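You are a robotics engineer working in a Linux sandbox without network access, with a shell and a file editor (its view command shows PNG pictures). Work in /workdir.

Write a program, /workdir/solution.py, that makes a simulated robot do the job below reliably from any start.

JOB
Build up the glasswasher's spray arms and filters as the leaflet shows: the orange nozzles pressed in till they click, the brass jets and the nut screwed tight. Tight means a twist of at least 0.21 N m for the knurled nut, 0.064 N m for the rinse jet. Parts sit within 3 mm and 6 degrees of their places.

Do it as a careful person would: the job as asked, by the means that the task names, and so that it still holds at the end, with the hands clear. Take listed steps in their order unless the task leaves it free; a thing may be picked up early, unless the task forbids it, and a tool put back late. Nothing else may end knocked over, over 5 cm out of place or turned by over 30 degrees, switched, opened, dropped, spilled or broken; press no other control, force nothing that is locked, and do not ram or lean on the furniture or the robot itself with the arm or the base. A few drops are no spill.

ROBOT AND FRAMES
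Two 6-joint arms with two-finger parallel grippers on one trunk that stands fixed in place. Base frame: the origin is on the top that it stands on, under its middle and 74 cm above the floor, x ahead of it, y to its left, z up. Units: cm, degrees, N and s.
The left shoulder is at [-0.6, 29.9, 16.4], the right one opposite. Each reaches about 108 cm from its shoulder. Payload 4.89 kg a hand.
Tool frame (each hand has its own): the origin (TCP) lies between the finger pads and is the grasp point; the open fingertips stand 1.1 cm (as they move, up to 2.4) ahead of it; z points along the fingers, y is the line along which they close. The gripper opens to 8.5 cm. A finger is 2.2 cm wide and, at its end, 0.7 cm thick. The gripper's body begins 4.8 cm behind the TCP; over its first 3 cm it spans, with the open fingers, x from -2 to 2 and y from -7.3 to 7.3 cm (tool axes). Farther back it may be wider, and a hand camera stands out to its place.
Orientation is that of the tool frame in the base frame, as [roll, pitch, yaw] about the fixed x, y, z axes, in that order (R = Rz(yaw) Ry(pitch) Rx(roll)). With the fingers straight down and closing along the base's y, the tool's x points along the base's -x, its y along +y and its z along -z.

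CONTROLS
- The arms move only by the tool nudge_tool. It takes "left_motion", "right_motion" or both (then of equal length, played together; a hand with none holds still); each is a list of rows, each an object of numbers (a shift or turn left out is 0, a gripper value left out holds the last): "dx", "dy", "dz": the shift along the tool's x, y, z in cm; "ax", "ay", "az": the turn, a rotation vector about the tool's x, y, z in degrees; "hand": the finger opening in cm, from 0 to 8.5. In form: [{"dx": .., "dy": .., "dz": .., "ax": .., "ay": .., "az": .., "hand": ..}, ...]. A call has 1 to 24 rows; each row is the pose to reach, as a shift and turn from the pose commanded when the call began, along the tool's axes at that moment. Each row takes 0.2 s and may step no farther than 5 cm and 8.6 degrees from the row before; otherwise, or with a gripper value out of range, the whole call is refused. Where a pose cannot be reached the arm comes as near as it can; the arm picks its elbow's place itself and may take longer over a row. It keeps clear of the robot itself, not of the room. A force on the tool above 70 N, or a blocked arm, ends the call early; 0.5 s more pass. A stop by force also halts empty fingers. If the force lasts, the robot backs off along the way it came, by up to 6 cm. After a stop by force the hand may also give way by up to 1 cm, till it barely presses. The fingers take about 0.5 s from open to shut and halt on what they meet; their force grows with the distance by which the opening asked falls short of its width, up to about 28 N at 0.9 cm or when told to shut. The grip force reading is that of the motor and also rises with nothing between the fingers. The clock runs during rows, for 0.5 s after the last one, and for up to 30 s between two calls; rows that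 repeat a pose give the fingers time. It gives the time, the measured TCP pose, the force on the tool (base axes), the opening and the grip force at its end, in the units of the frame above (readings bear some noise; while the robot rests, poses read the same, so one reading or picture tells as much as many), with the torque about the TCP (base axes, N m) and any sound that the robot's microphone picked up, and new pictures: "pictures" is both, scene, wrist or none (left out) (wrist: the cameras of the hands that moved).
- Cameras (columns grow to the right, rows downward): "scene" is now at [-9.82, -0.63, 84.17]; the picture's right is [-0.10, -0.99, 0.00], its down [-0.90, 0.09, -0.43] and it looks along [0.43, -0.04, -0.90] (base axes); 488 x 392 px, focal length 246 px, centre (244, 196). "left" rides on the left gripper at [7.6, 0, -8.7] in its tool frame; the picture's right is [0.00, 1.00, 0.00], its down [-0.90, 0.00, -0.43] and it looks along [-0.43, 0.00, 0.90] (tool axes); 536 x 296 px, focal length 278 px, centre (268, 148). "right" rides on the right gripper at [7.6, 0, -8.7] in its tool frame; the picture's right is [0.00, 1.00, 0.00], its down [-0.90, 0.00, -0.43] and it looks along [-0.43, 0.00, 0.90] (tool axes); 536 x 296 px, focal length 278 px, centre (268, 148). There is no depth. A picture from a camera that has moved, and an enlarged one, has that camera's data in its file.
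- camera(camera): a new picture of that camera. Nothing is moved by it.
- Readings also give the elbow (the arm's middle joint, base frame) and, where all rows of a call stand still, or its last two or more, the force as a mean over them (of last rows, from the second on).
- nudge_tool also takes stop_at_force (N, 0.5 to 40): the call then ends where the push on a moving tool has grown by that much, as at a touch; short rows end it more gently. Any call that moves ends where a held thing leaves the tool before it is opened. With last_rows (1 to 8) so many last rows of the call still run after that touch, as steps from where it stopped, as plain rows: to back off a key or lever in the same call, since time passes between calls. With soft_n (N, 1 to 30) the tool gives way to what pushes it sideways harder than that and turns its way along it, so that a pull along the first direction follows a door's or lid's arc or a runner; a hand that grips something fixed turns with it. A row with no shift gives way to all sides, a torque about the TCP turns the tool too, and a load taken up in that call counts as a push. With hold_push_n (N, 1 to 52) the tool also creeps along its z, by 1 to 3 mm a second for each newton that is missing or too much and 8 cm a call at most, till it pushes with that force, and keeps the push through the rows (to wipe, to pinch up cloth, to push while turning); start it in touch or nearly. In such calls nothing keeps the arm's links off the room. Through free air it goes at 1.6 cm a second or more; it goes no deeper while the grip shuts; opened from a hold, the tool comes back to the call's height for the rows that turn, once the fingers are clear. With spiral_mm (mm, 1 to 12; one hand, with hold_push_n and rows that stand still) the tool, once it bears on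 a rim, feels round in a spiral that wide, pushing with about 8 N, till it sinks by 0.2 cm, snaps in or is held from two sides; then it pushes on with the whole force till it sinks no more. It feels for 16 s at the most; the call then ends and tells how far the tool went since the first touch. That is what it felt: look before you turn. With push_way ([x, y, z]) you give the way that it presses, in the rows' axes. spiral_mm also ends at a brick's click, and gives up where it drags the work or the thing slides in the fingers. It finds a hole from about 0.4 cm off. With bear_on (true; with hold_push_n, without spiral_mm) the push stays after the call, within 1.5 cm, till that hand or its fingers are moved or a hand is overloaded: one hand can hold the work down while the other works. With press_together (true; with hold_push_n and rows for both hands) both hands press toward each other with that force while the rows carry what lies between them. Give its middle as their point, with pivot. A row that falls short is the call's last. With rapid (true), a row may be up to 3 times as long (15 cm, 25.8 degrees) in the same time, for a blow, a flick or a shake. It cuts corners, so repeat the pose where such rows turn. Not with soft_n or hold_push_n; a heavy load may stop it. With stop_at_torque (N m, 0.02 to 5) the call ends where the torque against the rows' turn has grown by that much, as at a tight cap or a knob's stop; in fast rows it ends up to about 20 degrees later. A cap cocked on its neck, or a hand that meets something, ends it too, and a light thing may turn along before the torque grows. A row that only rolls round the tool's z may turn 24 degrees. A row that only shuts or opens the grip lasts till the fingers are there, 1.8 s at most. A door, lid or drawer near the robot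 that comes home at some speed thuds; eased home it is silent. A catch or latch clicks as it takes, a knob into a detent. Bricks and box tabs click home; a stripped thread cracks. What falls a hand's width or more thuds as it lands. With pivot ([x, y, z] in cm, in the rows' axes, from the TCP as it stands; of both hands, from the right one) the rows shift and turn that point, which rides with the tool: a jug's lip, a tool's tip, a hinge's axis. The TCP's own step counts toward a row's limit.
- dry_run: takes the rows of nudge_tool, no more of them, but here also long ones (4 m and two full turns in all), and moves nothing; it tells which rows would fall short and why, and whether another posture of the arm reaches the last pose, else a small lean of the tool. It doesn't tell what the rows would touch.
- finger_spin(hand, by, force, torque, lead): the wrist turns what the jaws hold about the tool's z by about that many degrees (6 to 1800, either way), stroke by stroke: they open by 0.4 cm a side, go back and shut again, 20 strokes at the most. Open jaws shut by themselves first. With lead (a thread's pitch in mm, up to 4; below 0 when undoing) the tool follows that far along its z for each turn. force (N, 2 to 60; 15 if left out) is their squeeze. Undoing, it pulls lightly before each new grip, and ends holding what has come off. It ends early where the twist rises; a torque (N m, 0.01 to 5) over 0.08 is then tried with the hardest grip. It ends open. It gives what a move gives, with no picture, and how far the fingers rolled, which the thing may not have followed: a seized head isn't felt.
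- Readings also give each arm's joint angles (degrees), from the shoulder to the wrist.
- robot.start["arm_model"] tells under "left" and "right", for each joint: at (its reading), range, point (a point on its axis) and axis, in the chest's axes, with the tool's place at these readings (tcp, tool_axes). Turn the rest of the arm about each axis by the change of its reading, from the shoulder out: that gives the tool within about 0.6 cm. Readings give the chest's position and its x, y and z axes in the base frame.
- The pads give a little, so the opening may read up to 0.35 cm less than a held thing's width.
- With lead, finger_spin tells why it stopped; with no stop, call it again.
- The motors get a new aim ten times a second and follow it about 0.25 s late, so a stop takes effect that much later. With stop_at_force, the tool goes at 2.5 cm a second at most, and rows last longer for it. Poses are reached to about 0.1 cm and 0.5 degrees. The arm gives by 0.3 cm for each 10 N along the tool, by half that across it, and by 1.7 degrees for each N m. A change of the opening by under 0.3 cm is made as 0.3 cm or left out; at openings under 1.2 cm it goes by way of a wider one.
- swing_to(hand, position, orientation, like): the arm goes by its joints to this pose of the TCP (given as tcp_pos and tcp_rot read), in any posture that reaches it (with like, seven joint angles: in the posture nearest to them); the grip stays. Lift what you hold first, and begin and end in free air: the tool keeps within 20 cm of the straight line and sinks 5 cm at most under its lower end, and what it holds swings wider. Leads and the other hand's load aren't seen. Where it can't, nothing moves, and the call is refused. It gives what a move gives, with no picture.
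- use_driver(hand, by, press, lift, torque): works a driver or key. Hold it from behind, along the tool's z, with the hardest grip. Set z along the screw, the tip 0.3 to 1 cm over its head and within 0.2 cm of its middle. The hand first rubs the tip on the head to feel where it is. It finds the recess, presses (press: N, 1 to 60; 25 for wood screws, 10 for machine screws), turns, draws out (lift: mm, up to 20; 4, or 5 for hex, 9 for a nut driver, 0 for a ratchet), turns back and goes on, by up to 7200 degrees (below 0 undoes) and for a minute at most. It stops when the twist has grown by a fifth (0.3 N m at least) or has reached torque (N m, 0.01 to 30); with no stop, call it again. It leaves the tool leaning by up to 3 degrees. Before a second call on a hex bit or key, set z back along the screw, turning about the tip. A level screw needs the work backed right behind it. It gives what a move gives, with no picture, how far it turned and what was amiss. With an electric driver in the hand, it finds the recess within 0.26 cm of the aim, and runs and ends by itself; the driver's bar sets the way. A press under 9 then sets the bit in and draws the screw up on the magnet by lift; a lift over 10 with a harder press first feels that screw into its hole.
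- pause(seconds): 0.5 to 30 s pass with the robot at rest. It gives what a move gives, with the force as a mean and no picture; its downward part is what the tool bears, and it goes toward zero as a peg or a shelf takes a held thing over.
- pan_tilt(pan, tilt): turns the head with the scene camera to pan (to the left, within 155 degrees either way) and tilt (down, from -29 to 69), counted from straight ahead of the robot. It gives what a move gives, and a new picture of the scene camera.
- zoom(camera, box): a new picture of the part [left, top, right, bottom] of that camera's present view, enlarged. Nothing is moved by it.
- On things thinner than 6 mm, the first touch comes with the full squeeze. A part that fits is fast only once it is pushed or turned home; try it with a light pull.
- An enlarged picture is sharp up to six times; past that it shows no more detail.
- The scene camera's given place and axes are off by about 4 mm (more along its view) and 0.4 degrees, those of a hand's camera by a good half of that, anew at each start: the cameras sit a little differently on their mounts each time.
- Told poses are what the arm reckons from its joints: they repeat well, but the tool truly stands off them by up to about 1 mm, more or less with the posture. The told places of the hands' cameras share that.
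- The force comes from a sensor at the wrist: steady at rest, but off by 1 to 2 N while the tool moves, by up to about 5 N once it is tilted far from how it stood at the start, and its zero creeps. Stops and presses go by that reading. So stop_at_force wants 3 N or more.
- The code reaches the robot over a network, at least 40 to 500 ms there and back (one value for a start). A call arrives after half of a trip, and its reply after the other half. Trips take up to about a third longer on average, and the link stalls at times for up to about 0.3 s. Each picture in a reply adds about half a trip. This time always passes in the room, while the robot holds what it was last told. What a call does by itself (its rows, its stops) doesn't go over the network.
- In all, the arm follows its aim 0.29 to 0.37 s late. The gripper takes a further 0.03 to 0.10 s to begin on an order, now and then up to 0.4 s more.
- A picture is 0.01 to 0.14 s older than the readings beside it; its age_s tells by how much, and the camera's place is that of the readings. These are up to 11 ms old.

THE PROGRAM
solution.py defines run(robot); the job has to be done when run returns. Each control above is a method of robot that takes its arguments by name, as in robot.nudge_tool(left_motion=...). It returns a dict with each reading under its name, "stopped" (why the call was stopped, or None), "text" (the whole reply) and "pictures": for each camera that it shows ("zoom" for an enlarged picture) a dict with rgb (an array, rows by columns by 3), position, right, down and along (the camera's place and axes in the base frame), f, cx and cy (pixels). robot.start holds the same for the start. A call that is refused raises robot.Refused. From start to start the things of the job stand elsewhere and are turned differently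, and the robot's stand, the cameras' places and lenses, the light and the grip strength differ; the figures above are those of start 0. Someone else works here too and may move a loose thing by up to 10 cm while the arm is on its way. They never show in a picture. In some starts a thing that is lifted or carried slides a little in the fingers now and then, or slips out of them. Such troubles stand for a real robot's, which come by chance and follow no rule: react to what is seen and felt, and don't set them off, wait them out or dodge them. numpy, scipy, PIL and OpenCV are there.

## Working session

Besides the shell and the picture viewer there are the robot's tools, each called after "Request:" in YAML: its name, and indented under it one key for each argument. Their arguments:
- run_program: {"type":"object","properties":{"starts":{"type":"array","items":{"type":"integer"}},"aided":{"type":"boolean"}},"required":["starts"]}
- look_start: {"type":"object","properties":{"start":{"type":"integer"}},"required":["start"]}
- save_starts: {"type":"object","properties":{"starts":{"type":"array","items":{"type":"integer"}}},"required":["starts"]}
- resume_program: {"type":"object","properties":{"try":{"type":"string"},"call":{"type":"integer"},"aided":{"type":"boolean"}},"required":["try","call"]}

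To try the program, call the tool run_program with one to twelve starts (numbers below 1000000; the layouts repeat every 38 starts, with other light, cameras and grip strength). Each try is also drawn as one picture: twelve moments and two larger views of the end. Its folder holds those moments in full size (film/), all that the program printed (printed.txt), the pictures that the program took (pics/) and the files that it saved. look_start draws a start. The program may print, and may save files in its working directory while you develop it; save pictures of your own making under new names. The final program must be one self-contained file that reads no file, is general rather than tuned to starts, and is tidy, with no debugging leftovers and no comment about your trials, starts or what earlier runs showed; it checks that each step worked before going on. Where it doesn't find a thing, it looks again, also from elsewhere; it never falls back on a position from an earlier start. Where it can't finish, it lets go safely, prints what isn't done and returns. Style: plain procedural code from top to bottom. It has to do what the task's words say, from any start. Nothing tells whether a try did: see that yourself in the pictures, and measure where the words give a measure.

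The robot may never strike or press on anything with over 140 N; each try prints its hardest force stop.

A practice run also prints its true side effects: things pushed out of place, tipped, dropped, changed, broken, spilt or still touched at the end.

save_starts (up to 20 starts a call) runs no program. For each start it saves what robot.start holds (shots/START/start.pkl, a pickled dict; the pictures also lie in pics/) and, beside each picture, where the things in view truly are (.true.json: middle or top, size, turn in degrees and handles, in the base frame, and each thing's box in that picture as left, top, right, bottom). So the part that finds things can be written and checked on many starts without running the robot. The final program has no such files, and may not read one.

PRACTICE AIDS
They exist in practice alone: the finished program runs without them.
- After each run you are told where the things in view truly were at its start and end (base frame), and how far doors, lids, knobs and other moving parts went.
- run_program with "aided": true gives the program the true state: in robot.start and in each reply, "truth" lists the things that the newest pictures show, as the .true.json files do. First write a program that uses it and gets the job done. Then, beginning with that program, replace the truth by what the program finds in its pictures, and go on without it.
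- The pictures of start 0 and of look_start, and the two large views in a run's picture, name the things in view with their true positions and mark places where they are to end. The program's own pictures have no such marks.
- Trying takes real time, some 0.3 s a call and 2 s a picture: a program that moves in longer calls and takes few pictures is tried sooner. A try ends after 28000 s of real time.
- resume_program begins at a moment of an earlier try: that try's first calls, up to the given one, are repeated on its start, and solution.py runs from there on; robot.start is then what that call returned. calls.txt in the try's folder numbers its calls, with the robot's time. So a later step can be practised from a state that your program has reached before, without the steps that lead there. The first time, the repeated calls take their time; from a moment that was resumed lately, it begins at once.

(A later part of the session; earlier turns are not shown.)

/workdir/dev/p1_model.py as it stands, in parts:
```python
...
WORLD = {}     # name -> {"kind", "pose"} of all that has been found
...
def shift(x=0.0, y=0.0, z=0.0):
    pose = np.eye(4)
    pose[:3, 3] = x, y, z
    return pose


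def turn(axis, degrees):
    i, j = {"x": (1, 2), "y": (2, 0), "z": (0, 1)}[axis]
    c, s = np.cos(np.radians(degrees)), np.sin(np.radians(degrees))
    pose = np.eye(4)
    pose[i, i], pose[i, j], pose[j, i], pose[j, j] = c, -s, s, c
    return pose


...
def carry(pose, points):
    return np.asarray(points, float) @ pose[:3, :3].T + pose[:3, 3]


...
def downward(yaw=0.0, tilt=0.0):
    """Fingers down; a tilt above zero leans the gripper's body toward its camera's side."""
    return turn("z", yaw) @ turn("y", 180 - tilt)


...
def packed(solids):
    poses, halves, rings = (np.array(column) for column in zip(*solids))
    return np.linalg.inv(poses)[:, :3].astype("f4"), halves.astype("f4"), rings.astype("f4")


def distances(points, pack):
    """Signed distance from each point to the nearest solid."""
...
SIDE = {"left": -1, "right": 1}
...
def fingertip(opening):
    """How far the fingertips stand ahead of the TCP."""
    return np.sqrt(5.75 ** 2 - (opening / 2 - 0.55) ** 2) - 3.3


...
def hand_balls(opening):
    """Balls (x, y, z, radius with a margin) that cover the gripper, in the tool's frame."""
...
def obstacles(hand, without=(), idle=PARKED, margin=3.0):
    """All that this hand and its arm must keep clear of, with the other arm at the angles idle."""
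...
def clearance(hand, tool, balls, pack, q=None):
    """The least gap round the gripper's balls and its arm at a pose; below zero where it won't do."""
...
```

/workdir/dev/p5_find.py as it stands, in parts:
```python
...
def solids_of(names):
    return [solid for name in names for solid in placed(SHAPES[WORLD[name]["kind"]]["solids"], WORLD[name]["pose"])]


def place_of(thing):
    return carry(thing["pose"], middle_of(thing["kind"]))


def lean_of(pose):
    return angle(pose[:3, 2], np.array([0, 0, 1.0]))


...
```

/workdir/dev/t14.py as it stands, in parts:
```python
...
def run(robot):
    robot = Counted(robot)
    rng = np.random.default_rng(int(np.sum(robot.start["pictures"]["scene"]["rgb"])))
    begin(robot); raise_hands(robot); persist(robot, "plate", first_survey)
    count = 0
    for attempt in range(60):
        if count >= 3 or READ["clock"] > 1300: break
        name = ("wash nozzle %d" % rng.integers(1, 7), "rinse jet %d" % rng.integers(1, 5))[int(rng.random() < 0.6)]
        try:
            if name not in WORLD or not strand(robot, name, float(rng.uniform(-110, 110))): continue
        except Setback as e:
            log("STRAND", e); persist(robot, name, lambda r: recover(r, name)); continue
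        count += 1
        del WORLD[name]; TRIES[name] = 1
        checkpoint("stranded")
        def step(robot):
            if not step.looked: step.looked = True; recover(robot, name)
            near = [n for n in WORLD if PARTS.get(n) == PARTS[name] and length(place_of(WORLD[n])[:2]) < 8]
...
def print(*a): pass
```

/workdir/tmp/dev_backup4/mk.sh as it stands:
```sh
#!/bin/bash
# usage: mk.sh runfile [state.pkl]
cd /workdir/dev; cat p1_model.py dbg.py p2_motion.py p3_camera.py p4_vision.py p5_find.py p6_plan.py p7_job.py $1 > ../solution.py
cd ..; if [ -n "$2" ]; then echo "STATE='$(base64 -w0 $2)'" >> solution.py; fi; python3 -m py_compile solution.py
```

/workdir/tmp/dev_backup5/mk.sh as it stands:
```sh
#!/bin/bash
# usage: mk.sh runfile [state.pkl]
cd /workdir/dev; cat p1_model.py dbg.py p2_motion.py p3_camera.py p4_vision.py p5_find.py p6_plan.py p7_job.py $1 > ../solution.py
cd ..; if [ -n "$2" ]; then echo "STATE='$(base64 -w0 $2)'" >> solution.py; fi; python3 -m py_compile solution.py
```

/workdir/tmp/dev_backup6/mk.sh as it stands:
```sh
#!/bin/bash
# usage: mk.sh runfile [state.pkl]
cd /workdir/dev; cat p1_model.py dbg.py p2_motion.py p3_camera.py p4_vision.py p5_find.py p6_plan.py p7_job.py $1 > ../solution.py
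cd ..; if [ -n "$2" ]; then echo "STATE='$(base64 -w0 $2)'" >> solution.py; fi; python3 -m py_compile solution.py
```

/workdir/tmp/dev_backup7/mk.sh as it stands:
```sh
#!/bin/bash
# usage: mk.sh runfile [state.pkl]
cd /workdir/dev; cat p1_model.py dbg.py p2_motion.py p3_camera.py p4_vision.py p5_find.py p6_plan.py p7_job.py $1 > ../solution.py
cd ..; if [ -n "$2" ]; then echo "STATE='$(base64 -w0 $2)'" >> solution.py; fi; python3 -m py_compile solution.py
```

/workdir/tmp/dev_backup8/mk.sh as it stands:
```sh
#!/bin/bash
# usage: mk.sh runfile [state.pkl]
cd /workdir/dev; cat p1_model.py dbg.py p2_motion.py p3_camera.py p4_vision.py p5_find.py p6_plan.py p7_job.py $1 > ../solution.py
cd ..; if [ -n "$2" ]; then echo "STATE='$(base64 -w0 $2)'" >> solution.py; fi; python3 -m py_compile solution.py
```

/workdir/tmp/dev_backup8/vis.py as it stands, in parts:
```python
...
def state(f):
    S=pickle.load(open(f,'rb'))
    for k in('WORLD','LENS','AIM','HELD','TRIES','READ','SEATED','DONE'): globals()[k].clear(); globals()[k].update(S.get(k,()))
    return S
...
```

```bash
cd /workdir; cat dev/p2_motion.py; cat dev/vis.py; cat dev/dbg.py; ls runs/04[0-2]*/state_* | head -20
```

```text
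# ---------------------------------------------------------------- moving

class Setback(Exception):
    """A step did not go as planned and has to be tried afresh."""


def note(reply):
    READ.update(reply)
    HEARD.extend(re.findall(r"heard:.*(snap|click)", reply.get("text", "")))
    return reply


def opening_now(hand):
    return float(np.clip(READ[hand + "_gripper_width"], 0, 8.5))


def grips_something(hand):
    return opening_now(hand) > ASKED[hand] + 0.35


def resync(hand):
    """Take the measured pose for the commanded one, after a call that left it unknown."""
    AIM[hand], AIM_WEIGHT[hand] = tool_now(hand), 1


def send(robot, hand, poses, opening=None, **options):
    """One call of the arm through these poses."""
    start, back = AIM[hand], inverse(AIM[hand])
    rows = [dict(zip(("dx", "dy", "dz", "ax", "ay", "az"), map(float, to_twist(back @ pose)))) for pose in poses]
    if opening is not None:
        ASKED[hand] = rows[0]["hand"] = float(np.clip(opening, 0, 8.5))
    reply = note(robot.nudge_tool(**{hand + "_motion": rows}, **options))
    AIM[hand] = poses[-1]
    if reply["stopped"] and "stop_at_force" in options:
        way = (poses[-1] - start)[:3, 3]
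        AIM[hand] = shift(*way * ((tool_now(hand) - start)[:3, 3] @ way) / (way @ way + 1e-9)) @ start
    elif reply["stopped"] or "hold_push_n" in options:
        resync(hand)
    trace(hand, poses, opening, options, reply)  #D
    if hand in HELD and not grips_something(hand):
        raise Setback("the %s slipped from the fingers" % PARTS[HELD[hand][0]])
    return reply


def line(start, end, step=4.0):
    twist = to_twist(inverse(start) @ end)
    count = int(max(length(twist[:3]) / step, length(twist[3:]) / 7.0)) + 1
    return [start @ from_twist(twist * (i + 1) / count) for i in range(count)]


def follow(robot, hand, poses):
    """Move through free air; the readings, averaged over moves, keep the commanded pose known."""
    poses = poses + poses[-1:]
    for first in range(0, len(poses), 22):
        reply = send(robot, hand, poses[first:first + 22])
        if reply["stopped"]:
            raise Setback("a move was stopped: %s" % reply["stopped"])
    error = to_twist(inverse(AIM[hand]) @ tool_now(hand))
    if length(error[:3]) > 0.25 or length(error[3:]) > 1:
        log("resync", hand, rd(error))  #D
        return resync(hand)
    AIM_WEIGHT[hand] = min(AIM_WEIGHT[hand] + 1, 6)
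    AIM[hand] = AIM[hand] @ from_twist(error / AIM_WEIGHT[hand])


def slide(robot, hand, goal, step=4.0):
    follow(robot, hand, line(AIM[hand], goal, step))


def feel_toward(robot, hand, goal, force, step):
    """Move slowly toward a pose; tells whether a push of that force ended the move."""
    poses = line(AIM[hand], goal, step) + [goal]
    return any(send(robot, hand, poses[first:first + 24], stop_at_force=force)["stopped"]
               for first in range(0, len(poses), 24))


def line_up(robot, hand, goal, tip):
    """Bring a point of the tool to where it is at the goal: the arm moves in steps of 1 mm, a lean does the rest."""
    for _ in range(3):
        actual = tool_now(hand)
        miss = (carry(goal, tip) - carry(actual, tip)) * (1, 1, 0)
        if length(miss) < 0.025:
            break
        lever = carry(actual, tip) - actual[:3, 3]
        lean = np.clip(np.degrees(np.cross(lever, miss) / (lever @ lever)), -1.2, 1.2)
        pose = from_twist(np.r_[0, 0, 0, lean]) @ AIM[hand]
        pose[:3, 3] = np.r_[np.clip(actual[:2, 3], goal[:2, 3] - 0.06, goal[:2, 3] + 0.06), goal[2, 3]]
        send(robot, hand, [pose] * 3)
    log("  line up", rd(miss[:2], 3))  #D


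def joint_path(hand, start, end, fineness=1):
    count = int(np.abs(end - start).max() / 7.0) + 1
    while True:
        poses = [arm_frames(hand, q)[3] for q in np.linspace(start, end, count + 1)]
        worst = max(max(length(a[:3, 3] - b[:3, 3]) / 4.5,
                        np.degrees(np.arccos(min(1, (np.sum(a[:3, :3] * b[:3, :3]) - 1) / 2))) / 7.8)
                    for a, b in zip(poses, poses[1:]))
        if worst <= 1:
            return np.linspace(start, end, count * fineness + 1)[1:]
        count = int(count * worst) + 1


def carried_balls(hand, opening):
    balls = hand_balls(opening)
    if hand in HELD:
        name, in_hand = HELD[hand]
        balls = np.r_[balls, moved_balls(in_hand, part_balls(WORLD[name]["kind"]))]
    return balls


def room_test(hand, goal):
    """A test of the poses on a way to these joint angles; near a cramped end it asks for less room."""
    balls, pack = carried_balls(hand, opening_now(hand)), obstacles(hand, idle=joints_now(OTHER[hand]))
    ends = [arm_frames(hand, q)[3] for q in (joints_now(hand), goal)]
    gaps = [clearance(hand, tool, balls, pack, q) for tool, q in zip(ends, (joints_now(hand), goal))]

    def has_room(tool, q=None):
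        wanted = min(1.5, *(gap - 0.2 + 0.15 * length((tool - end)[:3, 3]) for gap, end in zip(gaps, ends)))
        return clearance(hand, tool, balls, pack, q) >= wanted

    return has_room


def route(hand, goal):
    """Legs between joint angles that lead to the goal, as direct as there is room for."""
    has_room, ends = room_test(hand, goal), [joints_now(hand), goal]
    tools = [arm_frames(hand, q)[3] for q in ends]
    lowest = min(tool[2, 3] for tool in tools)
    for attempt in range(400):
        height = lowest + (3 * attempt if attempt < 9 else RANDOM.uniform(0, 32))
        stray = 0 if attempt < 9 else min(8.0, attempt / 10)
        ways = [shift(*RANDOM.normal(0, stray, 2), max(0, height - tool[2, 3])) @ tool for tool in tools]
        ways = [joints_for(hand, way) if length(way[:3, 3] - tool[:3, 3]) > 0.1 else q
                for way, tool, q in zip(ways, tools, ends)]
        if attempt >= 9 and attempt % 2:
            middle = shift(RANDOM.uniform(18, 42), RANDOM.uniform(-30, 30), max(height, 18))
            ways.insert(1, joints_for(hand, middle @ downward(RANDOM.uniform(-180, 180))))
        ways = ends[:1] + [q for q in ways if q is not None] + ends[1:]
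        legs = [(a, b) for a, b in zip(ways, ways[1:]) if np.abs(a - b).max() > 0]
        if all(has_room(arm_frames(hand, q)[3], q)
               for a, b in legs for q in RANDOM.permutation(joint_path(hand, a, b, 3))):
            return legs
    raise Setback("no free way for the %s arm" % hand)


def low_ways(hand, goal):
    """Ways to carry a part to these joint angles, straight or in an arc, and as low as there is room for."""
    balls, pack = carried_balls(hand, opening_now(hand)), obstacles(hand, idle=joints_now(OTHER[hand]))
    has_room, start = room_test(hand, goal), joints_now(hand)
    tools = [arm_frames(hand, q)[3] for q in (start, *joint_path(hand, start, goal, 2))]
    points = np.array([(tool @ HELD[hand][1])[:3, 3] for tool in tools])
    shares = np.linspace(0, 1, len(tools))[:, None]
    for bulge in ((0, 0, 0), (-7, 0, 0), (7, 0, 0), (0, -7, 0), (0, 7, 0)):
        track = (points[0] + shares * (points[-1] - points[0]) + np.sin(np.pi * shares) * bulge) * (1, 1, 0)
        level = [shift(*offset) @ tool for offset, tool in zip(track - points, tools)]
        heights = [next((z for z in range(3, 28) if clearance(hand, shift(z=z) @ tool, balls, pack) > 2.2), 28)
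                   for tool in level]
        heights = ndimage.grey_closing(ndimage.maximum_filter1d(heights, 3), 9)
        stops = [tools[0]] + [shift(z=z) @ tool for z, tool in zip(heights, level)] + [tools[-1]]
        poses = [pose for a, b in zip(stops, stops[1:]) for pose in line(a, b, 2.0)]
        if all(map(has_room, poses)):
            yield poses


def swing_poses(hand, goal):
    """The poses on a way to these joint angles; a part is carried slowly and low, so that it can't fall far."""
    poses = [arm_frames(hand, q)[3] for a, b in route(hand, goal) for q in joint_path(hand, a, b, 1 + (hand in HELD))]
    ways = [poses, *low_ways(hand, goal)] if hand in HELD else [poses]
    return min(ways, key=lambda way: sum(carry(pose, (0, 0, 2.4))[2] ** 2 for pose in way))


def swing(robot, hand, goal):
    poses = swing_poses(hand, goal)
    follow(robot, hand, line(AIM[hand], poses[0]) + poses[1:])
    if np.abs(joints_now(hand) - goal).max() > 8:
        raise Setback("the %s arm fell short" % hand)


def park(robot, hand):
    if np.abs(joints_now(hand) - PARKED).max() > 8:
        swing(robot, hand, PARKED)


def travel(robot, hand, goal):
    park(robot, OTHER[hand])
    q = joints_for(hand, goal)
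    if q is None:
        raise Setback("a pose is out of reach")
    swing(robot, hand, q)


def set_fingers(robot, hand, opening):
    send(robot, hand, [AIM[hand]] * 2, opening)
import sys,glob,os
os.chdir('/workdir')
for f in ('p1_model','dbg','p2_motion','p3_camera','p4_vision','p5_find'):
    if os.path.exists('dev/%s.py'%f): exec(compile(open('dev/%s.py'%f).read(),f,'exec'))
from PIL import Image
def log(*a): pass
def big(o):
    if isinstance(o,dict): return {k:(v.astype('f4') if k=='rgb' else big(v)) for k,v in o.items()}
    if isinstance(o,list): return [big(v) for v in o]
    return o
def loadp(f): return big(pickle.load(open(f,'rb')))
def data(s): return loadp('runs/015_start%d/data.pkl'%s)
STARTS=[0,3,5,6,7,8,11,13,16,17]
def tr(D,name): return [t for t in D['truth'] if t['name']==name]
def overlay(view,items,k=1,crop=None,gamma=1):
    im=(np.clip(view['rgb']/255,0,1)**gamma*255).astype('u1'); im=cv2.resize(im,None,fx=k,fy=k,interpolation=cv2.INTER_CUBIC)
    for kind,pose in items:
        _,px,n,fl=seen_edges(view,kind,pose,view.get('blockers',[]))
        for p,f in zip(px,fl): cv2.circle(im,tuple(np.rint(((p+.5)*k-.5)*16).astype(int).tolist()),14,(0,255,0) if f else (255,0,255),-1,cv2.LINE_AA,4)
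    return im
def sheet(ims,cols,name='tmp/m.png',scale=1):
    h=max(i.shape[0] for i in ims); w=max(i.shape[1] for i in ims); R=(len(ims)+cols-1)//cols
    W=np.zeros((h*R,w*cols,3),'u1')
    for k,i in enumerate(ims): W[k//cols*h:k//cols*h+i.shape[0],k%cols*w:k%cols*w+i.shape[1]]=i
    if scale!=1: W=cv2.resize(W,None,fx=scale,fy=scale,interpolation=cv2.INTER_AREA)
    Image.fromarray(W).save(name)
def whole_of(s,sc):
    f=sorted(glob.glob('runs/015_start%d/pics/*scene.png'%s))[-1]
    return dict(rgb=np.array(Image.open(f).convert('RGB'),'f4'),told=sc['told'],camera='scene',f=sc['f']/6,centre=np.array([243.5,195.5]))
def pic(run,n,cam):
    f=glob.glob('runs/%s*/pics/%03d_*.png'%(run,n))[0]; j=json.load(open(f[:-4]+'.json')); j['rgb']=np.array(Image.open(f).convert('RGB'))
    return as_view(j,cam)
def state(f):
    S=pickle.load(open(f,'rb'))
    for k in('WORLD','LENS','AIM','HELD','TRIES','READ','SEATED','DONE'): globals()[k].clear(); globals()[k].update(S.get(k,()))
    return S
class Replay:
    """serves saved scene pictures of a run, starting at the nth whole scene picture"""
    def __init__(s,run,nth):
        fs=sorted(glob.glob('runs/%s/pics/*.png'%run),key=lambda f:int(f.split('/')[-1].split('_')[0])); i=[k for k,f in enumerate(fs) if f.endswith('_scene.png') and not f.split('/')[-1].startswith('000')][nth]; s.fs=fs[i:]
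    def nxt(s):
        f=s.fs.pop(0); j=json.load(open(f[:-4]+'.json')); j['rgb']=np.array(Image.open(f).convert('RGB')); return j
    def pan_tilt(s,**k): return dict(pictures=dict(scene=s.nxt()))
    def zoom(s,**k): return dict(pictures=dict(zoom=s.nxt()))
def mosaic(run,nth):
    global park; p=park; park=lambda *a:None; v=overview(Replay(run,nth)); park=p; return v
import builtins, pickle, time, json
def log(*a):
    builtins.print('[%.0f]'%READ.get('clock',0),*a,file=open('log.txt','a'))
def rd(x,n=2): return np.round(np.asarray(x,float),n).tolist()
def trace(hand,poses,opening,options,reply):
    ex=[l for l in extra(reply) if 'the commanded pose now lies' not in l]
    if ex or (reply['stopped'] and 'as much as was asked' not in reply['stopped']): log('   send',hand,len(poses),opening,options,'|',(reply['stopped'] or '')[:90],ex)
def keep(name,obj):
    def small(o):
        if isinstance(o,dict): return {k:(np.clip(v,0,255).astype('u1') if k=='rgb' and o.get('camera')!='scene' else v.astype('f2') if k=='rgb' else small(v)) for k,v in o.items() if k not in('cache',)}
        if isinstance(o,list): return [small(v) for v in o]
        return o
    pickle.dump(small(obj),open(name+'.pkl','wb'))
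STATE=None; CALLS=[0]; TRUTH={}
class Counted:
    def __init__(s,r): s.r=r; s.start=r.start; s.Refused=r.Refused
    def __getattr__(s,n):
        def call(**k):
            CALLS[0]+=1; out=getattr(s.r,n)(**k)
            if 'truth' in out: TRUTH['now']=out['truth']
            if n in('finger_spin',): log('   ',n,k,extra(out))
            return out
        return call
def extra(reply): return [l for l in reply['text'].split('\n') if not l.startswith(('left_','right_','chest','head','clock','left joints','right joints'))]
def checkpoint(tag):
    log('== CHECKPOINT',CALLS[0],tag)
    wide={h:dict(v,rgb=np.zeros(v['rgb'].shape[:2]+(0,),'f4'),cache={}) for h,v in FIRST.items() if h!='scene'}
    if tag=='survey': pass
    pickle.dump(dict(WORLD=WORLD,LENS=LENS,AIM=AIM,HELD=HELD,TRIES=TRIES,SEATED=SEATED,DONE=DONE,ASKED=ASKED,wide=wide,calls=CALLS[0],READ={k:v for k,v in READ.items() if k.startswith(('left','right'))}),open('state_%d.pkl'%CALLS[0],'wb'))
def restore(robot):
    if STATE is None: return False
    import base64; S=pickle.loads(base64.b64decode(STATE))
    if isinstance(S['SEATED'],set): S['DONE']=set(S['SEATED']); S['SEATED']={n:shift() for n in S['SEATED']}; S['ASKED']={h:0. if h in S['HELD'] else 8.5 for h in SIDE}
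    for k in('WORLD','LENS','AIM','HELD','TRIES','READ','SEATED','DONE','ASKED'): globals()[k].update(S[k])
    note(robot.start); FIRST.update(S['wide']); CALLS[0]=S['calls']; return True
def truth_of(kind,near):
    T=[t for t in TRUTH.get('now',[]) if t['name']==kind]
    if not T: return None
    t=min(T,key=lambda t:length(t['centre']-near)); return t['centre'],t['tilt'],t['yaw']
def keepfit(views,kind,pose,spread,reach,blockers,best):
    if best[1]<.7 and 'clock' in READ: keep('fit_%04d'%READ['clock'],dict(views=views,kind=kind,pose=pose,spread=spread,reach=reach,blockers=blockers,best=best[0],lens=LENS))
runs/040_start46/state_108.pkl
runs/040_start46/state_136.pkl
runs/040_start46/state_163.pkl
runs/040_start46/state_190.pkl
runs/040_start46/state_250.pkl
runs/040_start46/state_365.pkl
runs/040_start46/state_437.pkl
runs/040_start46/state_56.pkl
runs/040_start46/state_594.pkl
runs/040_start46/state_82.pkl
runs/040_start47/state_125.pkl
runs/040_start47/state_152.pkl
runs/040_start47/state_178.pkl
runs/040_start47/state_305.pkl
runs/040_start47/state_447.pkl
runs/040_start47/state_48.pkl
runs/040_start47/state_590.pkl
runs/040_start47/state_665.pkl
runs/040_start47/state_73.pkl
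runs/040_start47/state_843.pkl
```

```bash
cd /workdir; cat > tmp/x.py <<'E'
exec(open('tmp/h.py').read().split("if __name__")[0])
S=state('runs/040_start46/state_56.pkl')
print({n:(rd(place_of(WORLD[n]),0),rd(lean_of(WORLD[n]['pose']),0)) for n in WORLD if 'jet' in n or 'nozz' in n})
name='rinse jet 1'; rad=.87
for a in (-100,-70,-45,-20,0,20,45,70,100):
    spot = carry(turn("z", a), (5 + rad + (3.0 if abs(a) > 40 else 5.5), 0, 0))
    d=distances(np.array([spot + (0, 0, 1.5)]), packed(solids_of(set(WORLD) - {name})))[0]
    pushes=[]
    for hand, sign, slant in itertools.product(SIDE, (1, -1), (42, 52, 35)):
        c, s = np.cos(np.radians(slant)), np.sin(np.radians(slant))
        P = [shift(*carry(turn("z", a), (5 + g + 0.5 * s + 1.1 * c - 0.6, 0, 0.25 + 1.1 * s))) @ downward(a + 90 - 90 * sign, sign * slant) @ shift(z=-fingertip(0)) for g in ((6.5 if abs(a) > 40 else 9), 2 * rad - 1.0)]
        pushes.append(([rd(clearance(hand, p, hand_balls(0), obstacles(hand, without=[name]))) for p in (*P, P[0] @ shift(z=-5))], hand, sign, slant))
    print(a,rd(d),max(pushes,key=lambda p:min(p[0])))
E
python tmp/x.py
```

```text
{'wash nozzle 1': ([13.0, 14.0, 1.0], 90.0), 'wash nozzle 2': ([15.0, -4.0, 1.0], 90.0), 'wash nozzle 3': ([11.0, -8.0, 1.0], 90.0), 'wash nozzle 4': ([22.0, -19.0, 2.0], 90.0), 'wash nozzle 5': ([17.0, 6.0, 1.0], 90.0), 'wash nozzle 6': ([11.0, 0.0, 1.0], 90.0), 'rinse jet 1': ([13.0, -20.0, 1.0], 0.0), 'rinse jet 2': ([15.0, -8.0, 1.0], 0.0), 'rinse jet 3': ([15.0, -31.0, 1.0], 90.0), 'rinse jet 4': ([22.0, -28.0, 2.0], 90.0)}
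-100 11.27 ([-5.75, -4.12, -4.45], 'left', 1, 52)
-70 6.69 ([-5.93, -4.2, -4.72], 'left', 1, 52)
-45 3.57 ([-6.08, -4.24, -4.68], 'left', 1, 52)
-20 2.73 ([-6.7, -5.16, -7.06], 'left', 1, 52)
0 0.33 ([-6.78, -5.16, -7.17], 'left', 1, 52)
20 2.24 ([-6.7, -5.16, -7.06], 'right', 1, 52)
45 6.22 ([-6.08, -4.24, -4.68], 'right', 1, 52)
70 9.8 ([-5.93, -4.2, -4.72], 'right', 1, 52)
100 13.45 ([-5.75, -4.69, -3.92], 'left', -1, 52)
```

```bash
cd /workdir; sed -i 's/a + 90 - 90 \* sign/a + 90 + 90 * sign/' tmp/x.py dev/t14.py; python tmp/x.py
```

```text
{'wash nozzle 1': ([13.0, 14.0, 1.0], 90.0), 'wash nozzle 2': ([15.0, -4.0, 1.0], 90.0), 'wash nozzle 3': ([11.0, -8.0, 1.0], 90.0), 'wash nozzle 4': ([22.0, -19.0, 2.0], 90.0), 'wash nozzle 5': ([17.0, 6.0, 1.0], 90.0), 'wash nozzle 6': ([11.0, 0.0, 1.0], 90.0), 'rinse jet 1': ([13.0, -20.0, 1.0], 0.0), 'rinse jet 2': ([15.0, -8.0, 1.0], 0.0), 'rinse jet 3': ([15.0, -31.0, 1.0], 90.0), 'rinse jet 4': ([22.0, -28.0, 2.0], 90.0)}
-100 11.27 ([-9.31, -6.23, -8.61], 'left', -1, 35)
-70 6.69 ([-0.2, 0.21, -1.38], 'left', -1, 35)
-45 3.57 ([-0.25, 0.21, 2.96], 'left', -1, 52)
-20 2.73 ([-0.44, 0.21, 2.62], 'left', -1, 35)
0 0.33 ([0.21, 0.21, 1.59], 'left', -1, 35)
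20 2.24 ([0.21, 0.21, 2.33], 'left', -1, 42)
45 6.22 ([0.21, 0.21, 3.43], 'right', 1, 35)
70 9.8 ([-0.2, 0.21, -1.38], 'right', -1, 35)
100 13.45 ([-9.31, -6.23, -8.61], 'right', -1, 35)
```

```bash
cd /workdir; sed -i 's/((6.5 if abs(a) > 40 else 9), 2 \* rad - 1.0)/((5.6 if abs(a) > 40 else 8.2), 2 * rad - 1.0)/' tmp/x.py dev/t14.py; sed -i 's/rng.uniform(-110, 110)/rng.uniform(-80, 80)/' dev/t14.py; python tmp/x.py | tail -9; dev/mk.sh t14.py
```

```text
-100 11.27 ([-8.95, -6.23, -8.03], 'left', -1, 35)
-70 6.69 ([0.1, 0.21, -0.79], 'left', -1, 35)
-45 3.57 ([0.14, 0.21, 2.94], 'left', 1, 35)
-20 2.73 ([-0.52, 0.21, 2.76], 'left', -1, 35)
0 0.33 ([0.21, 0.21, 2.07], 'left', -1, 35)
20 2.24 ([0.21, 0.21, 2.32], 'left', -1, 42)
45 6.22 ([0.21, 0.21, 4.02], 'right', 1, 35)
70 9.8 ([0.1, 0.21, -0.79], 'right', -1, 35)
100 13.45 ([-8.95, -6.23, -8.03], 'right', -1, 35)
```

Request:
run_program:
  starts: [38,43,46,49]
  aided: true

```text
start 38: the program ran to its end; ended at 982 s after 299 calls; force stops 0; side effects: none; picture: runs/052_start38/film.png
truly, at the start (base frame, cm): sump plate middle [30.9, 2.5, 8.9], turned -90.0 degrees; overflow pipe middle [41.7, -17.8, 5.7], turned -95.0 degrees; bearing ring middle [27.7, -29.2, 1.7], turned -12.0 degrees; wash arm middle [27.6, 20.1, 2.4], turned 179.0 degrees; spacer sleeve middle [37.0, -37.4, 1.1], turned -79.0 degrees; rinse arm middle [40.1, 31.5, 2.2], turned 5.0 degrees; thrust washer middle [53.2, -29.4, 0.5], turned 111.0 degrees; knurled nut middle [16.9, -18.7, 2.2], turned 53.0 degrees; spray arm leaflet middle [56.4, 1.0, 13.3], turned -90.0 degrees; blue parts board middle [30.5, 1.0, 1.4], turned -90.0 degrees
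truly, at the end (base frame, cm): sump plate middle [30.9, 2.6, 8.9], turned -90.0 degrees; filter cup middle [19.6, -36.7, 2.6], turned 87.0 degrees; fine sieve middle [26.0, -40.0, 2.1], turned 5.0 degrees; overflow pipe middle [41.7, -17.8, 5.7], turned -95.0 degrees; bearing ring middle [27.7, -29.2, 1.7], turned -12.0 degrees; wash arm middle [27.6, 20.1, 2.4], turned 179.0 degrees; spacer sleeve middle [37.0, -37.4, 1.1], turned -79.0 degrees; rinse arm middle [40.1, 31.5, 2.2], turned 5.0 degrees; thrust washer middle [53.2, -29.4, 0.5], turned 111.0 degrees; knurled nut middle [16.9, -18.7, 2.2], turned 53.0 degrees; wash nozzle middle [37.5, -25.7, 2.0], turned -96.0 degrees; wash nozzle middle [19.4, 26.8, 2.0], turned 82.0 degrees; wash nozzle middle [10.6, 2.2, 0.8], turned -169.0 degrees; wash nozzle middle [9.7, -5.1, 0.8], turned 81.0 degrees; wash nozzle middle [25.5, 26.6, 2.0], turned -86.0 degrees; wash nozzle middle [15.3, -27.0, 1.2], turned 67.0 degrees

start 43: the program ran to its end; ended at 682 s after 248 calls; force stops 0; side effects: none; picture: runs/052_start43/film.png
truly, at the start (base frame, cm): sump plate middle [33.3, 1.0, 8.9], turned -90.0 degrees; filter cup middle [33.4, -37.2, 2.5], turned 8.0 degrees; fine sieve middle [44.4, -33.5, 3.3], turned 171.0 degrees; overflow pipe middle [39.5, -16.8, 5.7], turned -90.0 degrees; bearing ring middle [35.7, -22.4, 1.7], turned 61.0 degrees; wash arm middle [39.1, 33.9, 2.4], turned -179.0 degrees; rinse arm middle [29.9, 21.4, 2.2], turned -9.0 degrees; knurled nut middle [9.7, -19.1, 1.0], turned -48.0 degrees; spray arm leaflet middle [56.1, 2.6, 13.3], turned -91.0 degrees; blue parts board middle [30.5, 1.0, 1.4], turned -90.0 degrees
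truly, at the end (base frame, cm): sump plate middle [33.3, 1.0, 8.9], turned -90.0 degrees; filter cup middle [33.4, -37.2, 2.5], turned 8.0 degrees; fine sieve middle [44.4, -33.5, 3.3], turned 171.0 degrees; overflow pipe middle [39.5, -16.8, 5.7], turned -90.0 degrees; bearing ring middle [35.7, -22.4, 1.7], turned 61.0 degrees; wash arm middle [39.1, 33.9, 2.4], turned -179.0 degrees; spacer sleeve middle [24.8, -39.6, 1.1], turned -2.0 degrees; rinse arm middle [29.9, 21.4, 2.2], turned -9.0 degrees; thrust washer middle [45.1, -27.0, 1.3], turned -22.0 degrees; knurled nut middle [9.7, -19.1, 1.0], turned -48.0 degrees; wash nozzle middle [8.6, -6.8, 0.8], turned 156.0 degrees; wash nozzle middle [20.2, 0.4, 2.0], turned -17.0 degrees; wash nozzle middle [10.2, -3.0, 0.8], turned -55.0 degrees; wash nozzle middle [14.7, -1.7, 0.8], turned -179.0 degrees; wash nozzle middle [24.0, -31.6, 2.0], turned -76.0 degrees; wash nozzle middle [23.9, 28.9, 2.0], turned 131.0 degrees

start 46: the program ran to its end; ended at 639 s after 271 calls; force stops 0; side effects: none; picture: runs/052_start46/film.png
truly, at the start (base frame, cm): sump plate middle [33.3, 1.0, 8.9], turned -90.0 degrees; filter cup middle [49.2, -30.3, 1.9], turned 58.0 degrees; overflow pipe middle [37.4, -16.5, 5.7], turned -62.0 degrees; bearing ring middle [32.3, -18.5, 1.7], turned -90.0 degrees; wash arm middle [26.4, 21.1, 2.4], turned 1.0 degrees; spacer sleeve middle [33.1, -40.4, 1.1], turned -147.0 degrees; rinse arm middle [26.8, 31.3, 2.2], turned -169.0 degrees; thrust washer middle [41.7, -31.8, 1.7], turned -179.0 degrees; wash nozzle middle [14.6, -3.9, 0.8], turned 12.0 degrees; wash nozzle middle [10.6, 0.3, 0.8], turned -58.0 degrees; wash nozzle middle [10.7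, -7.9, 0.8], turned 128.0 degrees; spray arm leaflet middle [56.2, 1.2, 13.3], turned -91.0 degrees; blue parts board middle [30.5, 1.0, 1.4], turned -90.0 degrees
truly, at the end (base frame, cm): sump plate middle [33.3, 1.0, 8.9], turned -90.0 degrees; filter cup middle [49.2, -30.3, 1.9], turned 58.0 degrees; fine sieve middle [19.1, -36.5, 2.7], turned -172.0 degrees; overflow pipe middle [37.4, -16.5, 5.7], turned -62.0 degrees; bearing ring middle [32.3, -18.5, 1.7], turned -90.0 degrees; wash arm middle [26.4, 21.1, 2.4], turned 1.0 degrees; spacer sleeve middle [33.1, -40.4, 1.1], turned -147.0 degrees; rinse arm middle [26.8, 31.3, 2.2], turned -169.0 degrees; thrust washer middle [41.7, -31.8, 1.7], turned -179.0 degrees; knurled nut middle [25.7, -33.5, 2.2], turned -91.0 degrees; wash nozzle middle [31.4, -28.6, 2.0], turned -115.0 degrees; wash nozzle middle [5.9, -6.6, 0.8], turned 132.0 degrees; wash nozzle middle [21.8, -19.4, 2.0], turned 53.0 degrees; wash nozzle middle [10.7, -7.9, 0.8], turned 128.0 degrees; wash nozzle middle [16.5, 5.9, 2.0], turned -40.0 degrees; wash nozzle middle [41.9, -22.6, 2.4], turned -132.0 degrees

start 49: the program ran to its end; ended at 648 s after 238 calls; force stops 0; side effects: none; picture: runs/052_start49/film.png
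truly, at the start (base frame, cm): sump plate middle [33.3, 1.0, 8.9], turned -90.0 degrees; filter cup middle [33.4, -39.5, 1.9], turned 75.0 degrees; fine sieve middle [46.6, -32.9, 2.1], turned -19.0 degrees; overflow pipe middle [39.5, -19.5, 5.7], turned -33.0 degrees; wash arm middle [30.5, 21.5, 2.4], turned 0.0 degrees; spacer sleeve middle [40.1, -33.8, 2.3], turned -115.0 degrees; rinse arm middle [30.5, 29.0, 2.2], turned 0.0 degrees; thrust washer middle [39.7, -27.5, 1.7], turned -115.0 degrees; knurled nut middle [25.0, -28.4, 2.2], turned -156.0 degrees; spray arm leaflet middle [56.3, 4.1, 13.3], turned -89.0 degrees; blue parts board middle [30.5, 1.0, 1.4], turned -90.0 degrees
truly, at the end (base frame, cm): sump plate middle [33.3, 1.0, 8.9], turned -90.0 degrees; filter cup middle [33.4, -39.5, 1.9], turned 75.0 degrees; fine sieve middle [46.6, -32.9, 2.1], turned -19.0 degrees; overflow pipe middle [39.5, -19.5, 5.7], turned -33.0 degrees; bearing ring middle [22.0, -40.9, 0.5], turned 29.0 degrees; wash arm middle [30.5, 21.5, 2.4], turned 0.0 degrees; spacer sleeve middle [40.1, -33.8, 2.3], turned -115.0 degrees; rinse arm middle [30.5, 29.0, 2.2], turned 0.0 degrees; thrust washer middle [39.7, -27.5, 1.7], turned -115.0 degrees; knurled nut middle [25.0, -28.4, 2.2], turned -156.0 degrees; wash nozzle middle [22.6, 34.5, 2.0], turned -22.0 degrees; wash nozzle middle [31.5, -19.5, 2.0], turned -2.0 degrees; wash nozzle middle [33.0, -24.1, 2.4], turned 162.0 degrees; wash nozzle middle [8.4, -5.2, 0.8], turned 148.0 degrees; wash nozzle middle [14.9, 11.3, 0.8], turned -159.0 degrees; wash nozzle middle [12.4, -13.4, 0.8], turned 93.0 degrees
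```

```bash
cd /workdir; for s in 38 43 46 49; do echo == $s; grep -E "PUSH|RESULT|SETBACK|STRAND|PLAN|hunch|located|shut|short" runs/052_start$s/log.txt | cut -c1-170; done
```

```text
== 38
[172] located rinse jet 4 [15.23, -9.38, 0.87] 90.0 0.86
[187] located rinse jet 4 [15.23, -9.38, 0.87] 90.0 0.86
[187] PLAN rinse jet 4 left [3.77, 8.04, 0.87] lean 90.0 slant 42.0 42.0 spare 1.2 cost 17.85 width 1.74
[208]   shut 1.75
[211] STRAND no free way for the left arm
[308] located rinse jet 1 [31.72, -19.02, 2.06] 90.0 0.9
[308] PLAN rinse jet 1 left [5.8, 6.73, 0.87] lean 90.0 slant 15.0 15.0 spare 1.2 cost 11.65 width 1.9
[327]   shut 1.88
[382] PUSH rinse jet 1 46.322472511703666 True [2.27, 2.42, 0.12]
[450] located rinse jet 1 [10.81, -14.31, 0.95] 0.0 0.96
[450] PLAN rinse jet 1 left [31.5, -19.5, 1.69] lean 0.0 slant 0.0 0.0 spare 1.2 cost 1.1 width 1.74
[469]   shut 1.75
[491] RESULT rinse jet 1 True 1
[500] located wash nozzle 6 [9.73, 3.12, 0.8] 90.0 0.92
[500] PLAN wash nozzle 6 right [11.3, 0.02, 0.8] lean 90.0 slant 30.0 30.0 spare 1.2 cost 13.61 width 2.3
[526]   shut 2.33
[573] PUSH wash nozzle 6 1.3559545232194807 True [5.26, 0.25, 0.04]
[637] located wash nozzle 6 [15.35, -3.07, 0.8] 90.0 0.94
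[637] PLAN wash nozzle 6 right [37.75, -25.54, 1.99] lean 90.0 slant 0.0 0.0 spare 1.2 cost 17.35 width 2.64
[679]   shut 2.45
[706] RESULT wash nozzle 6 True 1
[722] located wash nozzle 4 [9.17, -0.16, 2.55] 147.21 0.17
[722] STRAND the wash nozzle is not where it was
[792] located wash nozzle 4 [10.33, 9.47, 0.8] 90.0 0.94
[792] PLAN wash nozzle 4 right [11.14, 1.92, 0.8] lean 90.0 slant 0.0 0.0 spare 1.2 cost 12.01 width 2.3
[808]   shut 2.33
[856] PUSH wash nozzle 4 11.045157280947137 True [5.49, 1.15, 0.01]
[923] located wash nozzle 4 [10.24, 15.79, 0.8] 90.0 0.94
[923] PLAN wash nozzle 4 right [25.25, 26.98, 1.99] lean 90.0 slant 0.0 0.0 spare 1.2 cost 9.9 width 1.6
[947]   shut 1.6
[973] RESULT wash nozzle 4 True 1
== 43
[130] located wash nozzle 4 [21.59, -29.88, 2.0] 90.0 0.86
[130] PLAN wash nozzle 4 left [9.72, 5.78, 0.8] lean 90.0 slant 0.0 0.0 spare 1.2 cost 12.11 width 2.3
[143]   shut 1.39
[181] PUSH wash nozzle 4 29.465734572973176 True [4.87, 2.73, 0.11]
[234] located wash nozzle 4 [9.73, 5.55, 0.8] 90.0 0.86
[234] PLAN wash nozzle 4 left [23.76, -31.56, 2.0] lean 90.0 slant 0.0 0.0 spare 1.2 cost 13.48 width 2.3
[264]   shut 1.5
[287] RESULT wash nozzle 4 True 1
[294] located wash nozzle 2 [11.18, -7.79, 0.8] 90.0 0.93
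[294] PLAN wash nozzle 2 left [9.02, -6.81, 0.8] lean 90.0 slant 0.0 0.0 spare 1.2 cost 13.64 width 1.91
[308]   shut 1.6
[336] PUSH wash nozzle 2 -38.326043609429874 True [4.52, -3.59, 0.02]
[390] located wash nozzle 2 [20.46, 0.38, 2.0] 90.0 0.92
[390] PLAN wash nozzle 2 right [28.26, -30.06, 2.0] lean 90.0 slant 30.0 30.0 spare 1.2 cost 16.78 width 1.6
[411]   shut 0.0
[411] SETBACK wash nozzle 2 the fingers missed the wash nozzle 
[460] located wash nozzle 2 [14.71, -6.02, 0.8] 90.0 0.95
[460] PLAN wash nozzle 2 left [30.25, -19.46, 2.0] lean 90.0 slant 10.0 10.0 spare 1.2 cost 15.9 width 2.3
[499]   shut 1.5
[522] RESULT wash nozzle 2 True 2
[529] located wash nozzle 2 [30.16, -19.39, 2.0] 90.0 0.86
[529] PLAN wash nozzle 2 left [11.18, -1.66, 0.8] lean 90.0 slant 0.0 0.0 spare 1.2 cost 11.88 width 2.3
[546]   shut 2.31
[578] PUSH wash nozzle 2 -7.1600731332357554 True [8.08, -1.1, 1.09]
[630] located wash nozzle 2 [10.51, 10.28, 0.8] 90.0 0.93
[630] PLAN wash nozzle 2 right [24.19, 28.67, 2.0] lean 90.0 slant 0.0 0.0 spare 1.2 cost 9.42 width 1.6
[656]   shut 1.6
[674] RESULT wash nozzle 2 True 1
== 46
[124] located wash nozzle 6 [10.63, 0.27, 0.8] 90.0 0.92
[124] PLAN wash nozzle 6 left [4.96, -7.28, 0.8] lean 90.0 slant 15.0 15.0 spare 1.2 cost 13.51 width 2.3
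[147]   shut 2.28
[184] PUSH wash nozzle 6 -54.10280959584695 True [1.47, -2.0, 0.14]
[246] located wash nozzle 6 [4.74, -6.41, 0.8] 90.0 0.95
[246] PLAN wash nozzle 6 left [33.25, -26.98, 2.0] lean 90.0 slant 15.0 15.0 spare 1.2 cost 15.01 width 2.3
[267]   shut 2.35
[292] RESULT wash nozzle 6 True 1
[298] located wash nozzle 2 [14.71, -3.87, 0.8] 90.0 0.91
[298] PLAN wash nozzle 2 right [9.36, 6.34, 0.8] lean 90.0 slant 0.0 0.0 spare 1.2 cost 14.55 width 2.15
[321]   shut 1.97
[361] PUSH wash nozzle 2 35.39665498822902 True [4.38, 3.11, 0.16]
[416] located wash nozzle 2 [13.3, 13.72, 0.8] 90.0 0.9
[416] PLAN wash nozzle 2 left [42.0, -22.5, 2.1] lean 0.0 slant 40.0 50.0 spare 1.2 cost 7.23 width 1.6
[430]   shut 1.61
[457] RESULT wash nozzle 2 True 1
[466] located wash nozzle 1 [32.97, -26.91, 2.0] 90.0 0.89
[466] PLAN wash nozzle 1 left [5.72, -6.69, 0.8] lean 90.0 slant 15.0 15.0 spare 1.2 cost 12.69 width 2.3
[482]   shut 2.28
[517] PUSH wash nozzle 1 -47.86305682226576 True [2.24, -2.56, 0.05]
[575] located wash nozzle 1 [8.88, 6.51, 0.8] 90.0 0.9
[575] PLAN wash nozzle 1 left [31.73, -28.6, 2.0] lean 90.0 slant 0.0 0.0 spare 1.2 cost 13.29 width 2.3
[600]   shut 2.28
[631] RESULT wash nozzle 1 True 1
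== 49
[131] located wash nozzle 6 [10.58, 11.12, 0.8] 90.0 0.9
[131] PLAN wash nozzle 6 left [11.21, -1.43, 0.8] lean 90.0 slant 15.0 15.0 spare 1.2 cost 11.9 width 2.3
[152]   shut 2.27
[183] PUSH wash nozzle 6 -6.009879738646774 True [5.49, -0.57, 0.05]
[239] located wash nozzle 6 [18.43, -13.2, 1.99] 90.0 0.9
[239] PLAN wash nozzle 6 left [33.0, -21.0, 2.09] lean 0.0 slant 40.0 50.0 spare 1.2 cost 5.13 width 1.6
[254]   shut 1.6
[278] RESULT wash nozzle 6 True 1
[295] located wash nozzle 5 [14.8, 11.36, 0.8] 90.0 0.89
[314] located wash nozzle 2 [10.71, -1.15, 0.8] 90.0 0.96
[314] PLAN wash nozzle 2 left [3.86, -7.91, 0.8] lean 90.0 slant 30.0 30.0 spare 1.2 cost 13.57 width 2.3
[333]   shut 2.31
[361] PUSH wash nozzle 2 -62.39873726817457 True [1.65, -3.21, 0.08]
[418] located wash nozzle 2 [32.92, -21.02, 2.34] 0.0 0.91
[418] PLAN wash nozzle 2 right [33.0, -24.0, 2.09] lean 0.0 slant 10.0 10.0 spare 1.2 cost 0.45 width 1.6
[440]   shut 1.6
[457] RESULT wash nozzle 2 True 1
[471] located wash nozzle 1 [18.51, -16.53, 1.99] 90.0 0.97
[471] PLAN wash nozzle 1 left [9.74, -5.73, 0.8] lean 90.0 slant 0.0 0.0 spare 1.2 cost 11.94 width 2.3
[488]   shut 2.27
[538] PUSH wash nozzle 1 -31.72217637055475 True [3.98, -2.5, 0.08]
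[596] located wash nozzle 1 [4.0, -7.72, 0.8] 90.0 0.91
[596] PLAN wash nozzle 1 right [31.51, -19.25, 1.99] lean 90.0 slant 0.0 0.0 spare 1.2 cost 14.95 width 2.3
[617]   shut 2.31
[641] RESULT wash nozzle 1 True 1
```

```bash
cd /workdir; grep -B4 -A3 PUSH runs/052_start49/log.txt | cut -c1-300; echo; grep -B4 -A1 "no free way" runs/052_start38/log.txt | cut -c1-250; tail -n 5 runs/048_start26/printed.txt; grep -n "" runs/048_start26/calls.txt | sed -n 925,945p
```

```text
[131] PLAN wash nozzle 6 left [11.21, -1.43, 0.8] lean 90.0 slant 15.0 15.0 spare 1.2 cost 11.9 width 2.3
[146] again [-0.01, -0.09, -0.1, 0.33, -0.01, -0.0] 0.99
[152]   shut 2.27
[167] set down 0.01
[183] PUSH wash nozzle 6 -6.009879738646774 True [5.49, -0.57, 0.05]
[187] == CHECKPOINT 73 stranded
[195] survey plate [0.0, 0.0, -0.0, -0.0, -0.0, -0.07] 0.88
[195] survey {'overflow pipe': [39.5, -19.5, 5.7, 0.88], 'filter cup': [33.4, -39.5, 1.9, 0.93], 'fine sieve': [46.6, -32.9, 2.1, 0.92], 'bearing ring': [22.0, -40.9, 0.5, 0.98], 'wash arm': [30.5, 21.6, 2.4, 0.98], 'spacer sleeve': [40.1, -33.8, 2.3, 0.91], 'rinse arm': [30.5, 29.1, 2.2, 0.89], 'th
--
[314] PLAN wash nozzle 2 left [3.86, -7.91, 0.8] lean 90.0 slant 30.0 30.0 spare 1.2 cost 13.57 width 2.3
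[327] again [-0.0, -0.01, 0.02, -0.12, -0.0, 0.0] 1.0
[333]   shut 2.31
[348] set down -0.08
[361] PUSH wash nozzle 2 -62.39873726817457 True [1.65, -3.21, 0.08]
[365] == CHECKPOINT 140 stranded
[374] survey plate [0.0, 0.0, -0.0, -0.0, -0.0, -0.07] 0.88
[374] survey {'overflow pipe': [39.5, -19.5, 5.7, 0.89], 'filter cup': [33.4, -39.5, 1.9, 0.92], 'fine sieve': [46.6, -32.9, 2.1, 0.92], 'bearing ring': [22.0, -40.9, 0.5, 0.98], 'wash arm': [30.5, 21.6, 2.4, 0.98], 'spacer sleeve': [40.1, -33.8, 2.3, 0.91], 'rinse arm': [30.5, 29.1, 2.2, 0.9], 'thr
--
[471] PLAN wash nozzle 1 left [9.74, -5.73, 0.8] lean 90.0 slant 0.0 0.0 spare 1.2 cost 11.94 width 2.3
[482] again [-0.0, -0.01, -0.02, 0.11, 0.0, 0.0] 0.97
[488]   shut 2.27
[514] set down 0.08
[538] PUSH wash nozzle 1 -31.72217637055475 True [3.98, -2.5, 0.08]
[542] == CHECKPOINT 202 stranded
[551] survey plate [0.0, -0.0, -0.0, -0.0, -0.0, -0.07] 0.88
[551] survey {'overflow pipe': [39.6, -19.5, 5.7, 0.89], 'filter cup': [33.4, -39.5, 1.9, 0.92], 'fine sieve': [46.6, -32.9, 2.1, 0.91], 'bearing ring': [22.0, -40.9, 0.5, 0.98], 'wash arm': [30.4, 21.6, 2.4, 0.98], 'spacer sleeve': [40.1, -33.8, 2.3, 0.9], 'rinse arm': [30.5, 29.1, 2.2, 0.89], 'thr

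[187] located rinse jet 4 [15.23, -9.38, 0.87] 90.0 0.86
[187] PLAN rinse jet 4 left [3.77, 8.04, 0.87] lean 90.0 slant 42.0 42.0 spare 1.2 cost 17.85 width 1.74
[200] again [-0.0, 0.02, 0.0, -0.08, -0.0, -0.0] 0.87
[208]   shut 1.75
[211] STRAND no free way for the left arm
[244] set down 0.02
rinse jet 3: there is no room to grip the rinse jet
rinse jet 3: there is no room to grip the rinse jet
rinse jet 3: there is no room to grip the rinse jet
Clicks heard: 6
Not done: rinse jet 3, rinse jet 4, the last check
925:925 2730.1 s zoom
926:926 2730.6 s zoom
927:927 2731.2 s zoom
928:928 2731.7 s zoom
929:929 2732.2 s zoom
930:930 2751.0 s nudge_tool
931:931 2751.3 s zoom
932:932 2755.3 s nudge_tool
933:933 2755.6 s zoom
934:934 2770.0 s nudge_tool
935:935 2775.5 s nudge_tool
936:936 2777.3 s nudge_tool
937:937 2778.6 s pan_tilt
938:938 2779.0 s zoom
939:939 2779.5 s zoom
940:940 2780.1 s zoom
941:941 2780.6 s zoom
942:942 2781.1 s zoom
943:943 2781.6 s zoom
944:944 2782.1 s zoom
945:945 2782.7 s zoom
```

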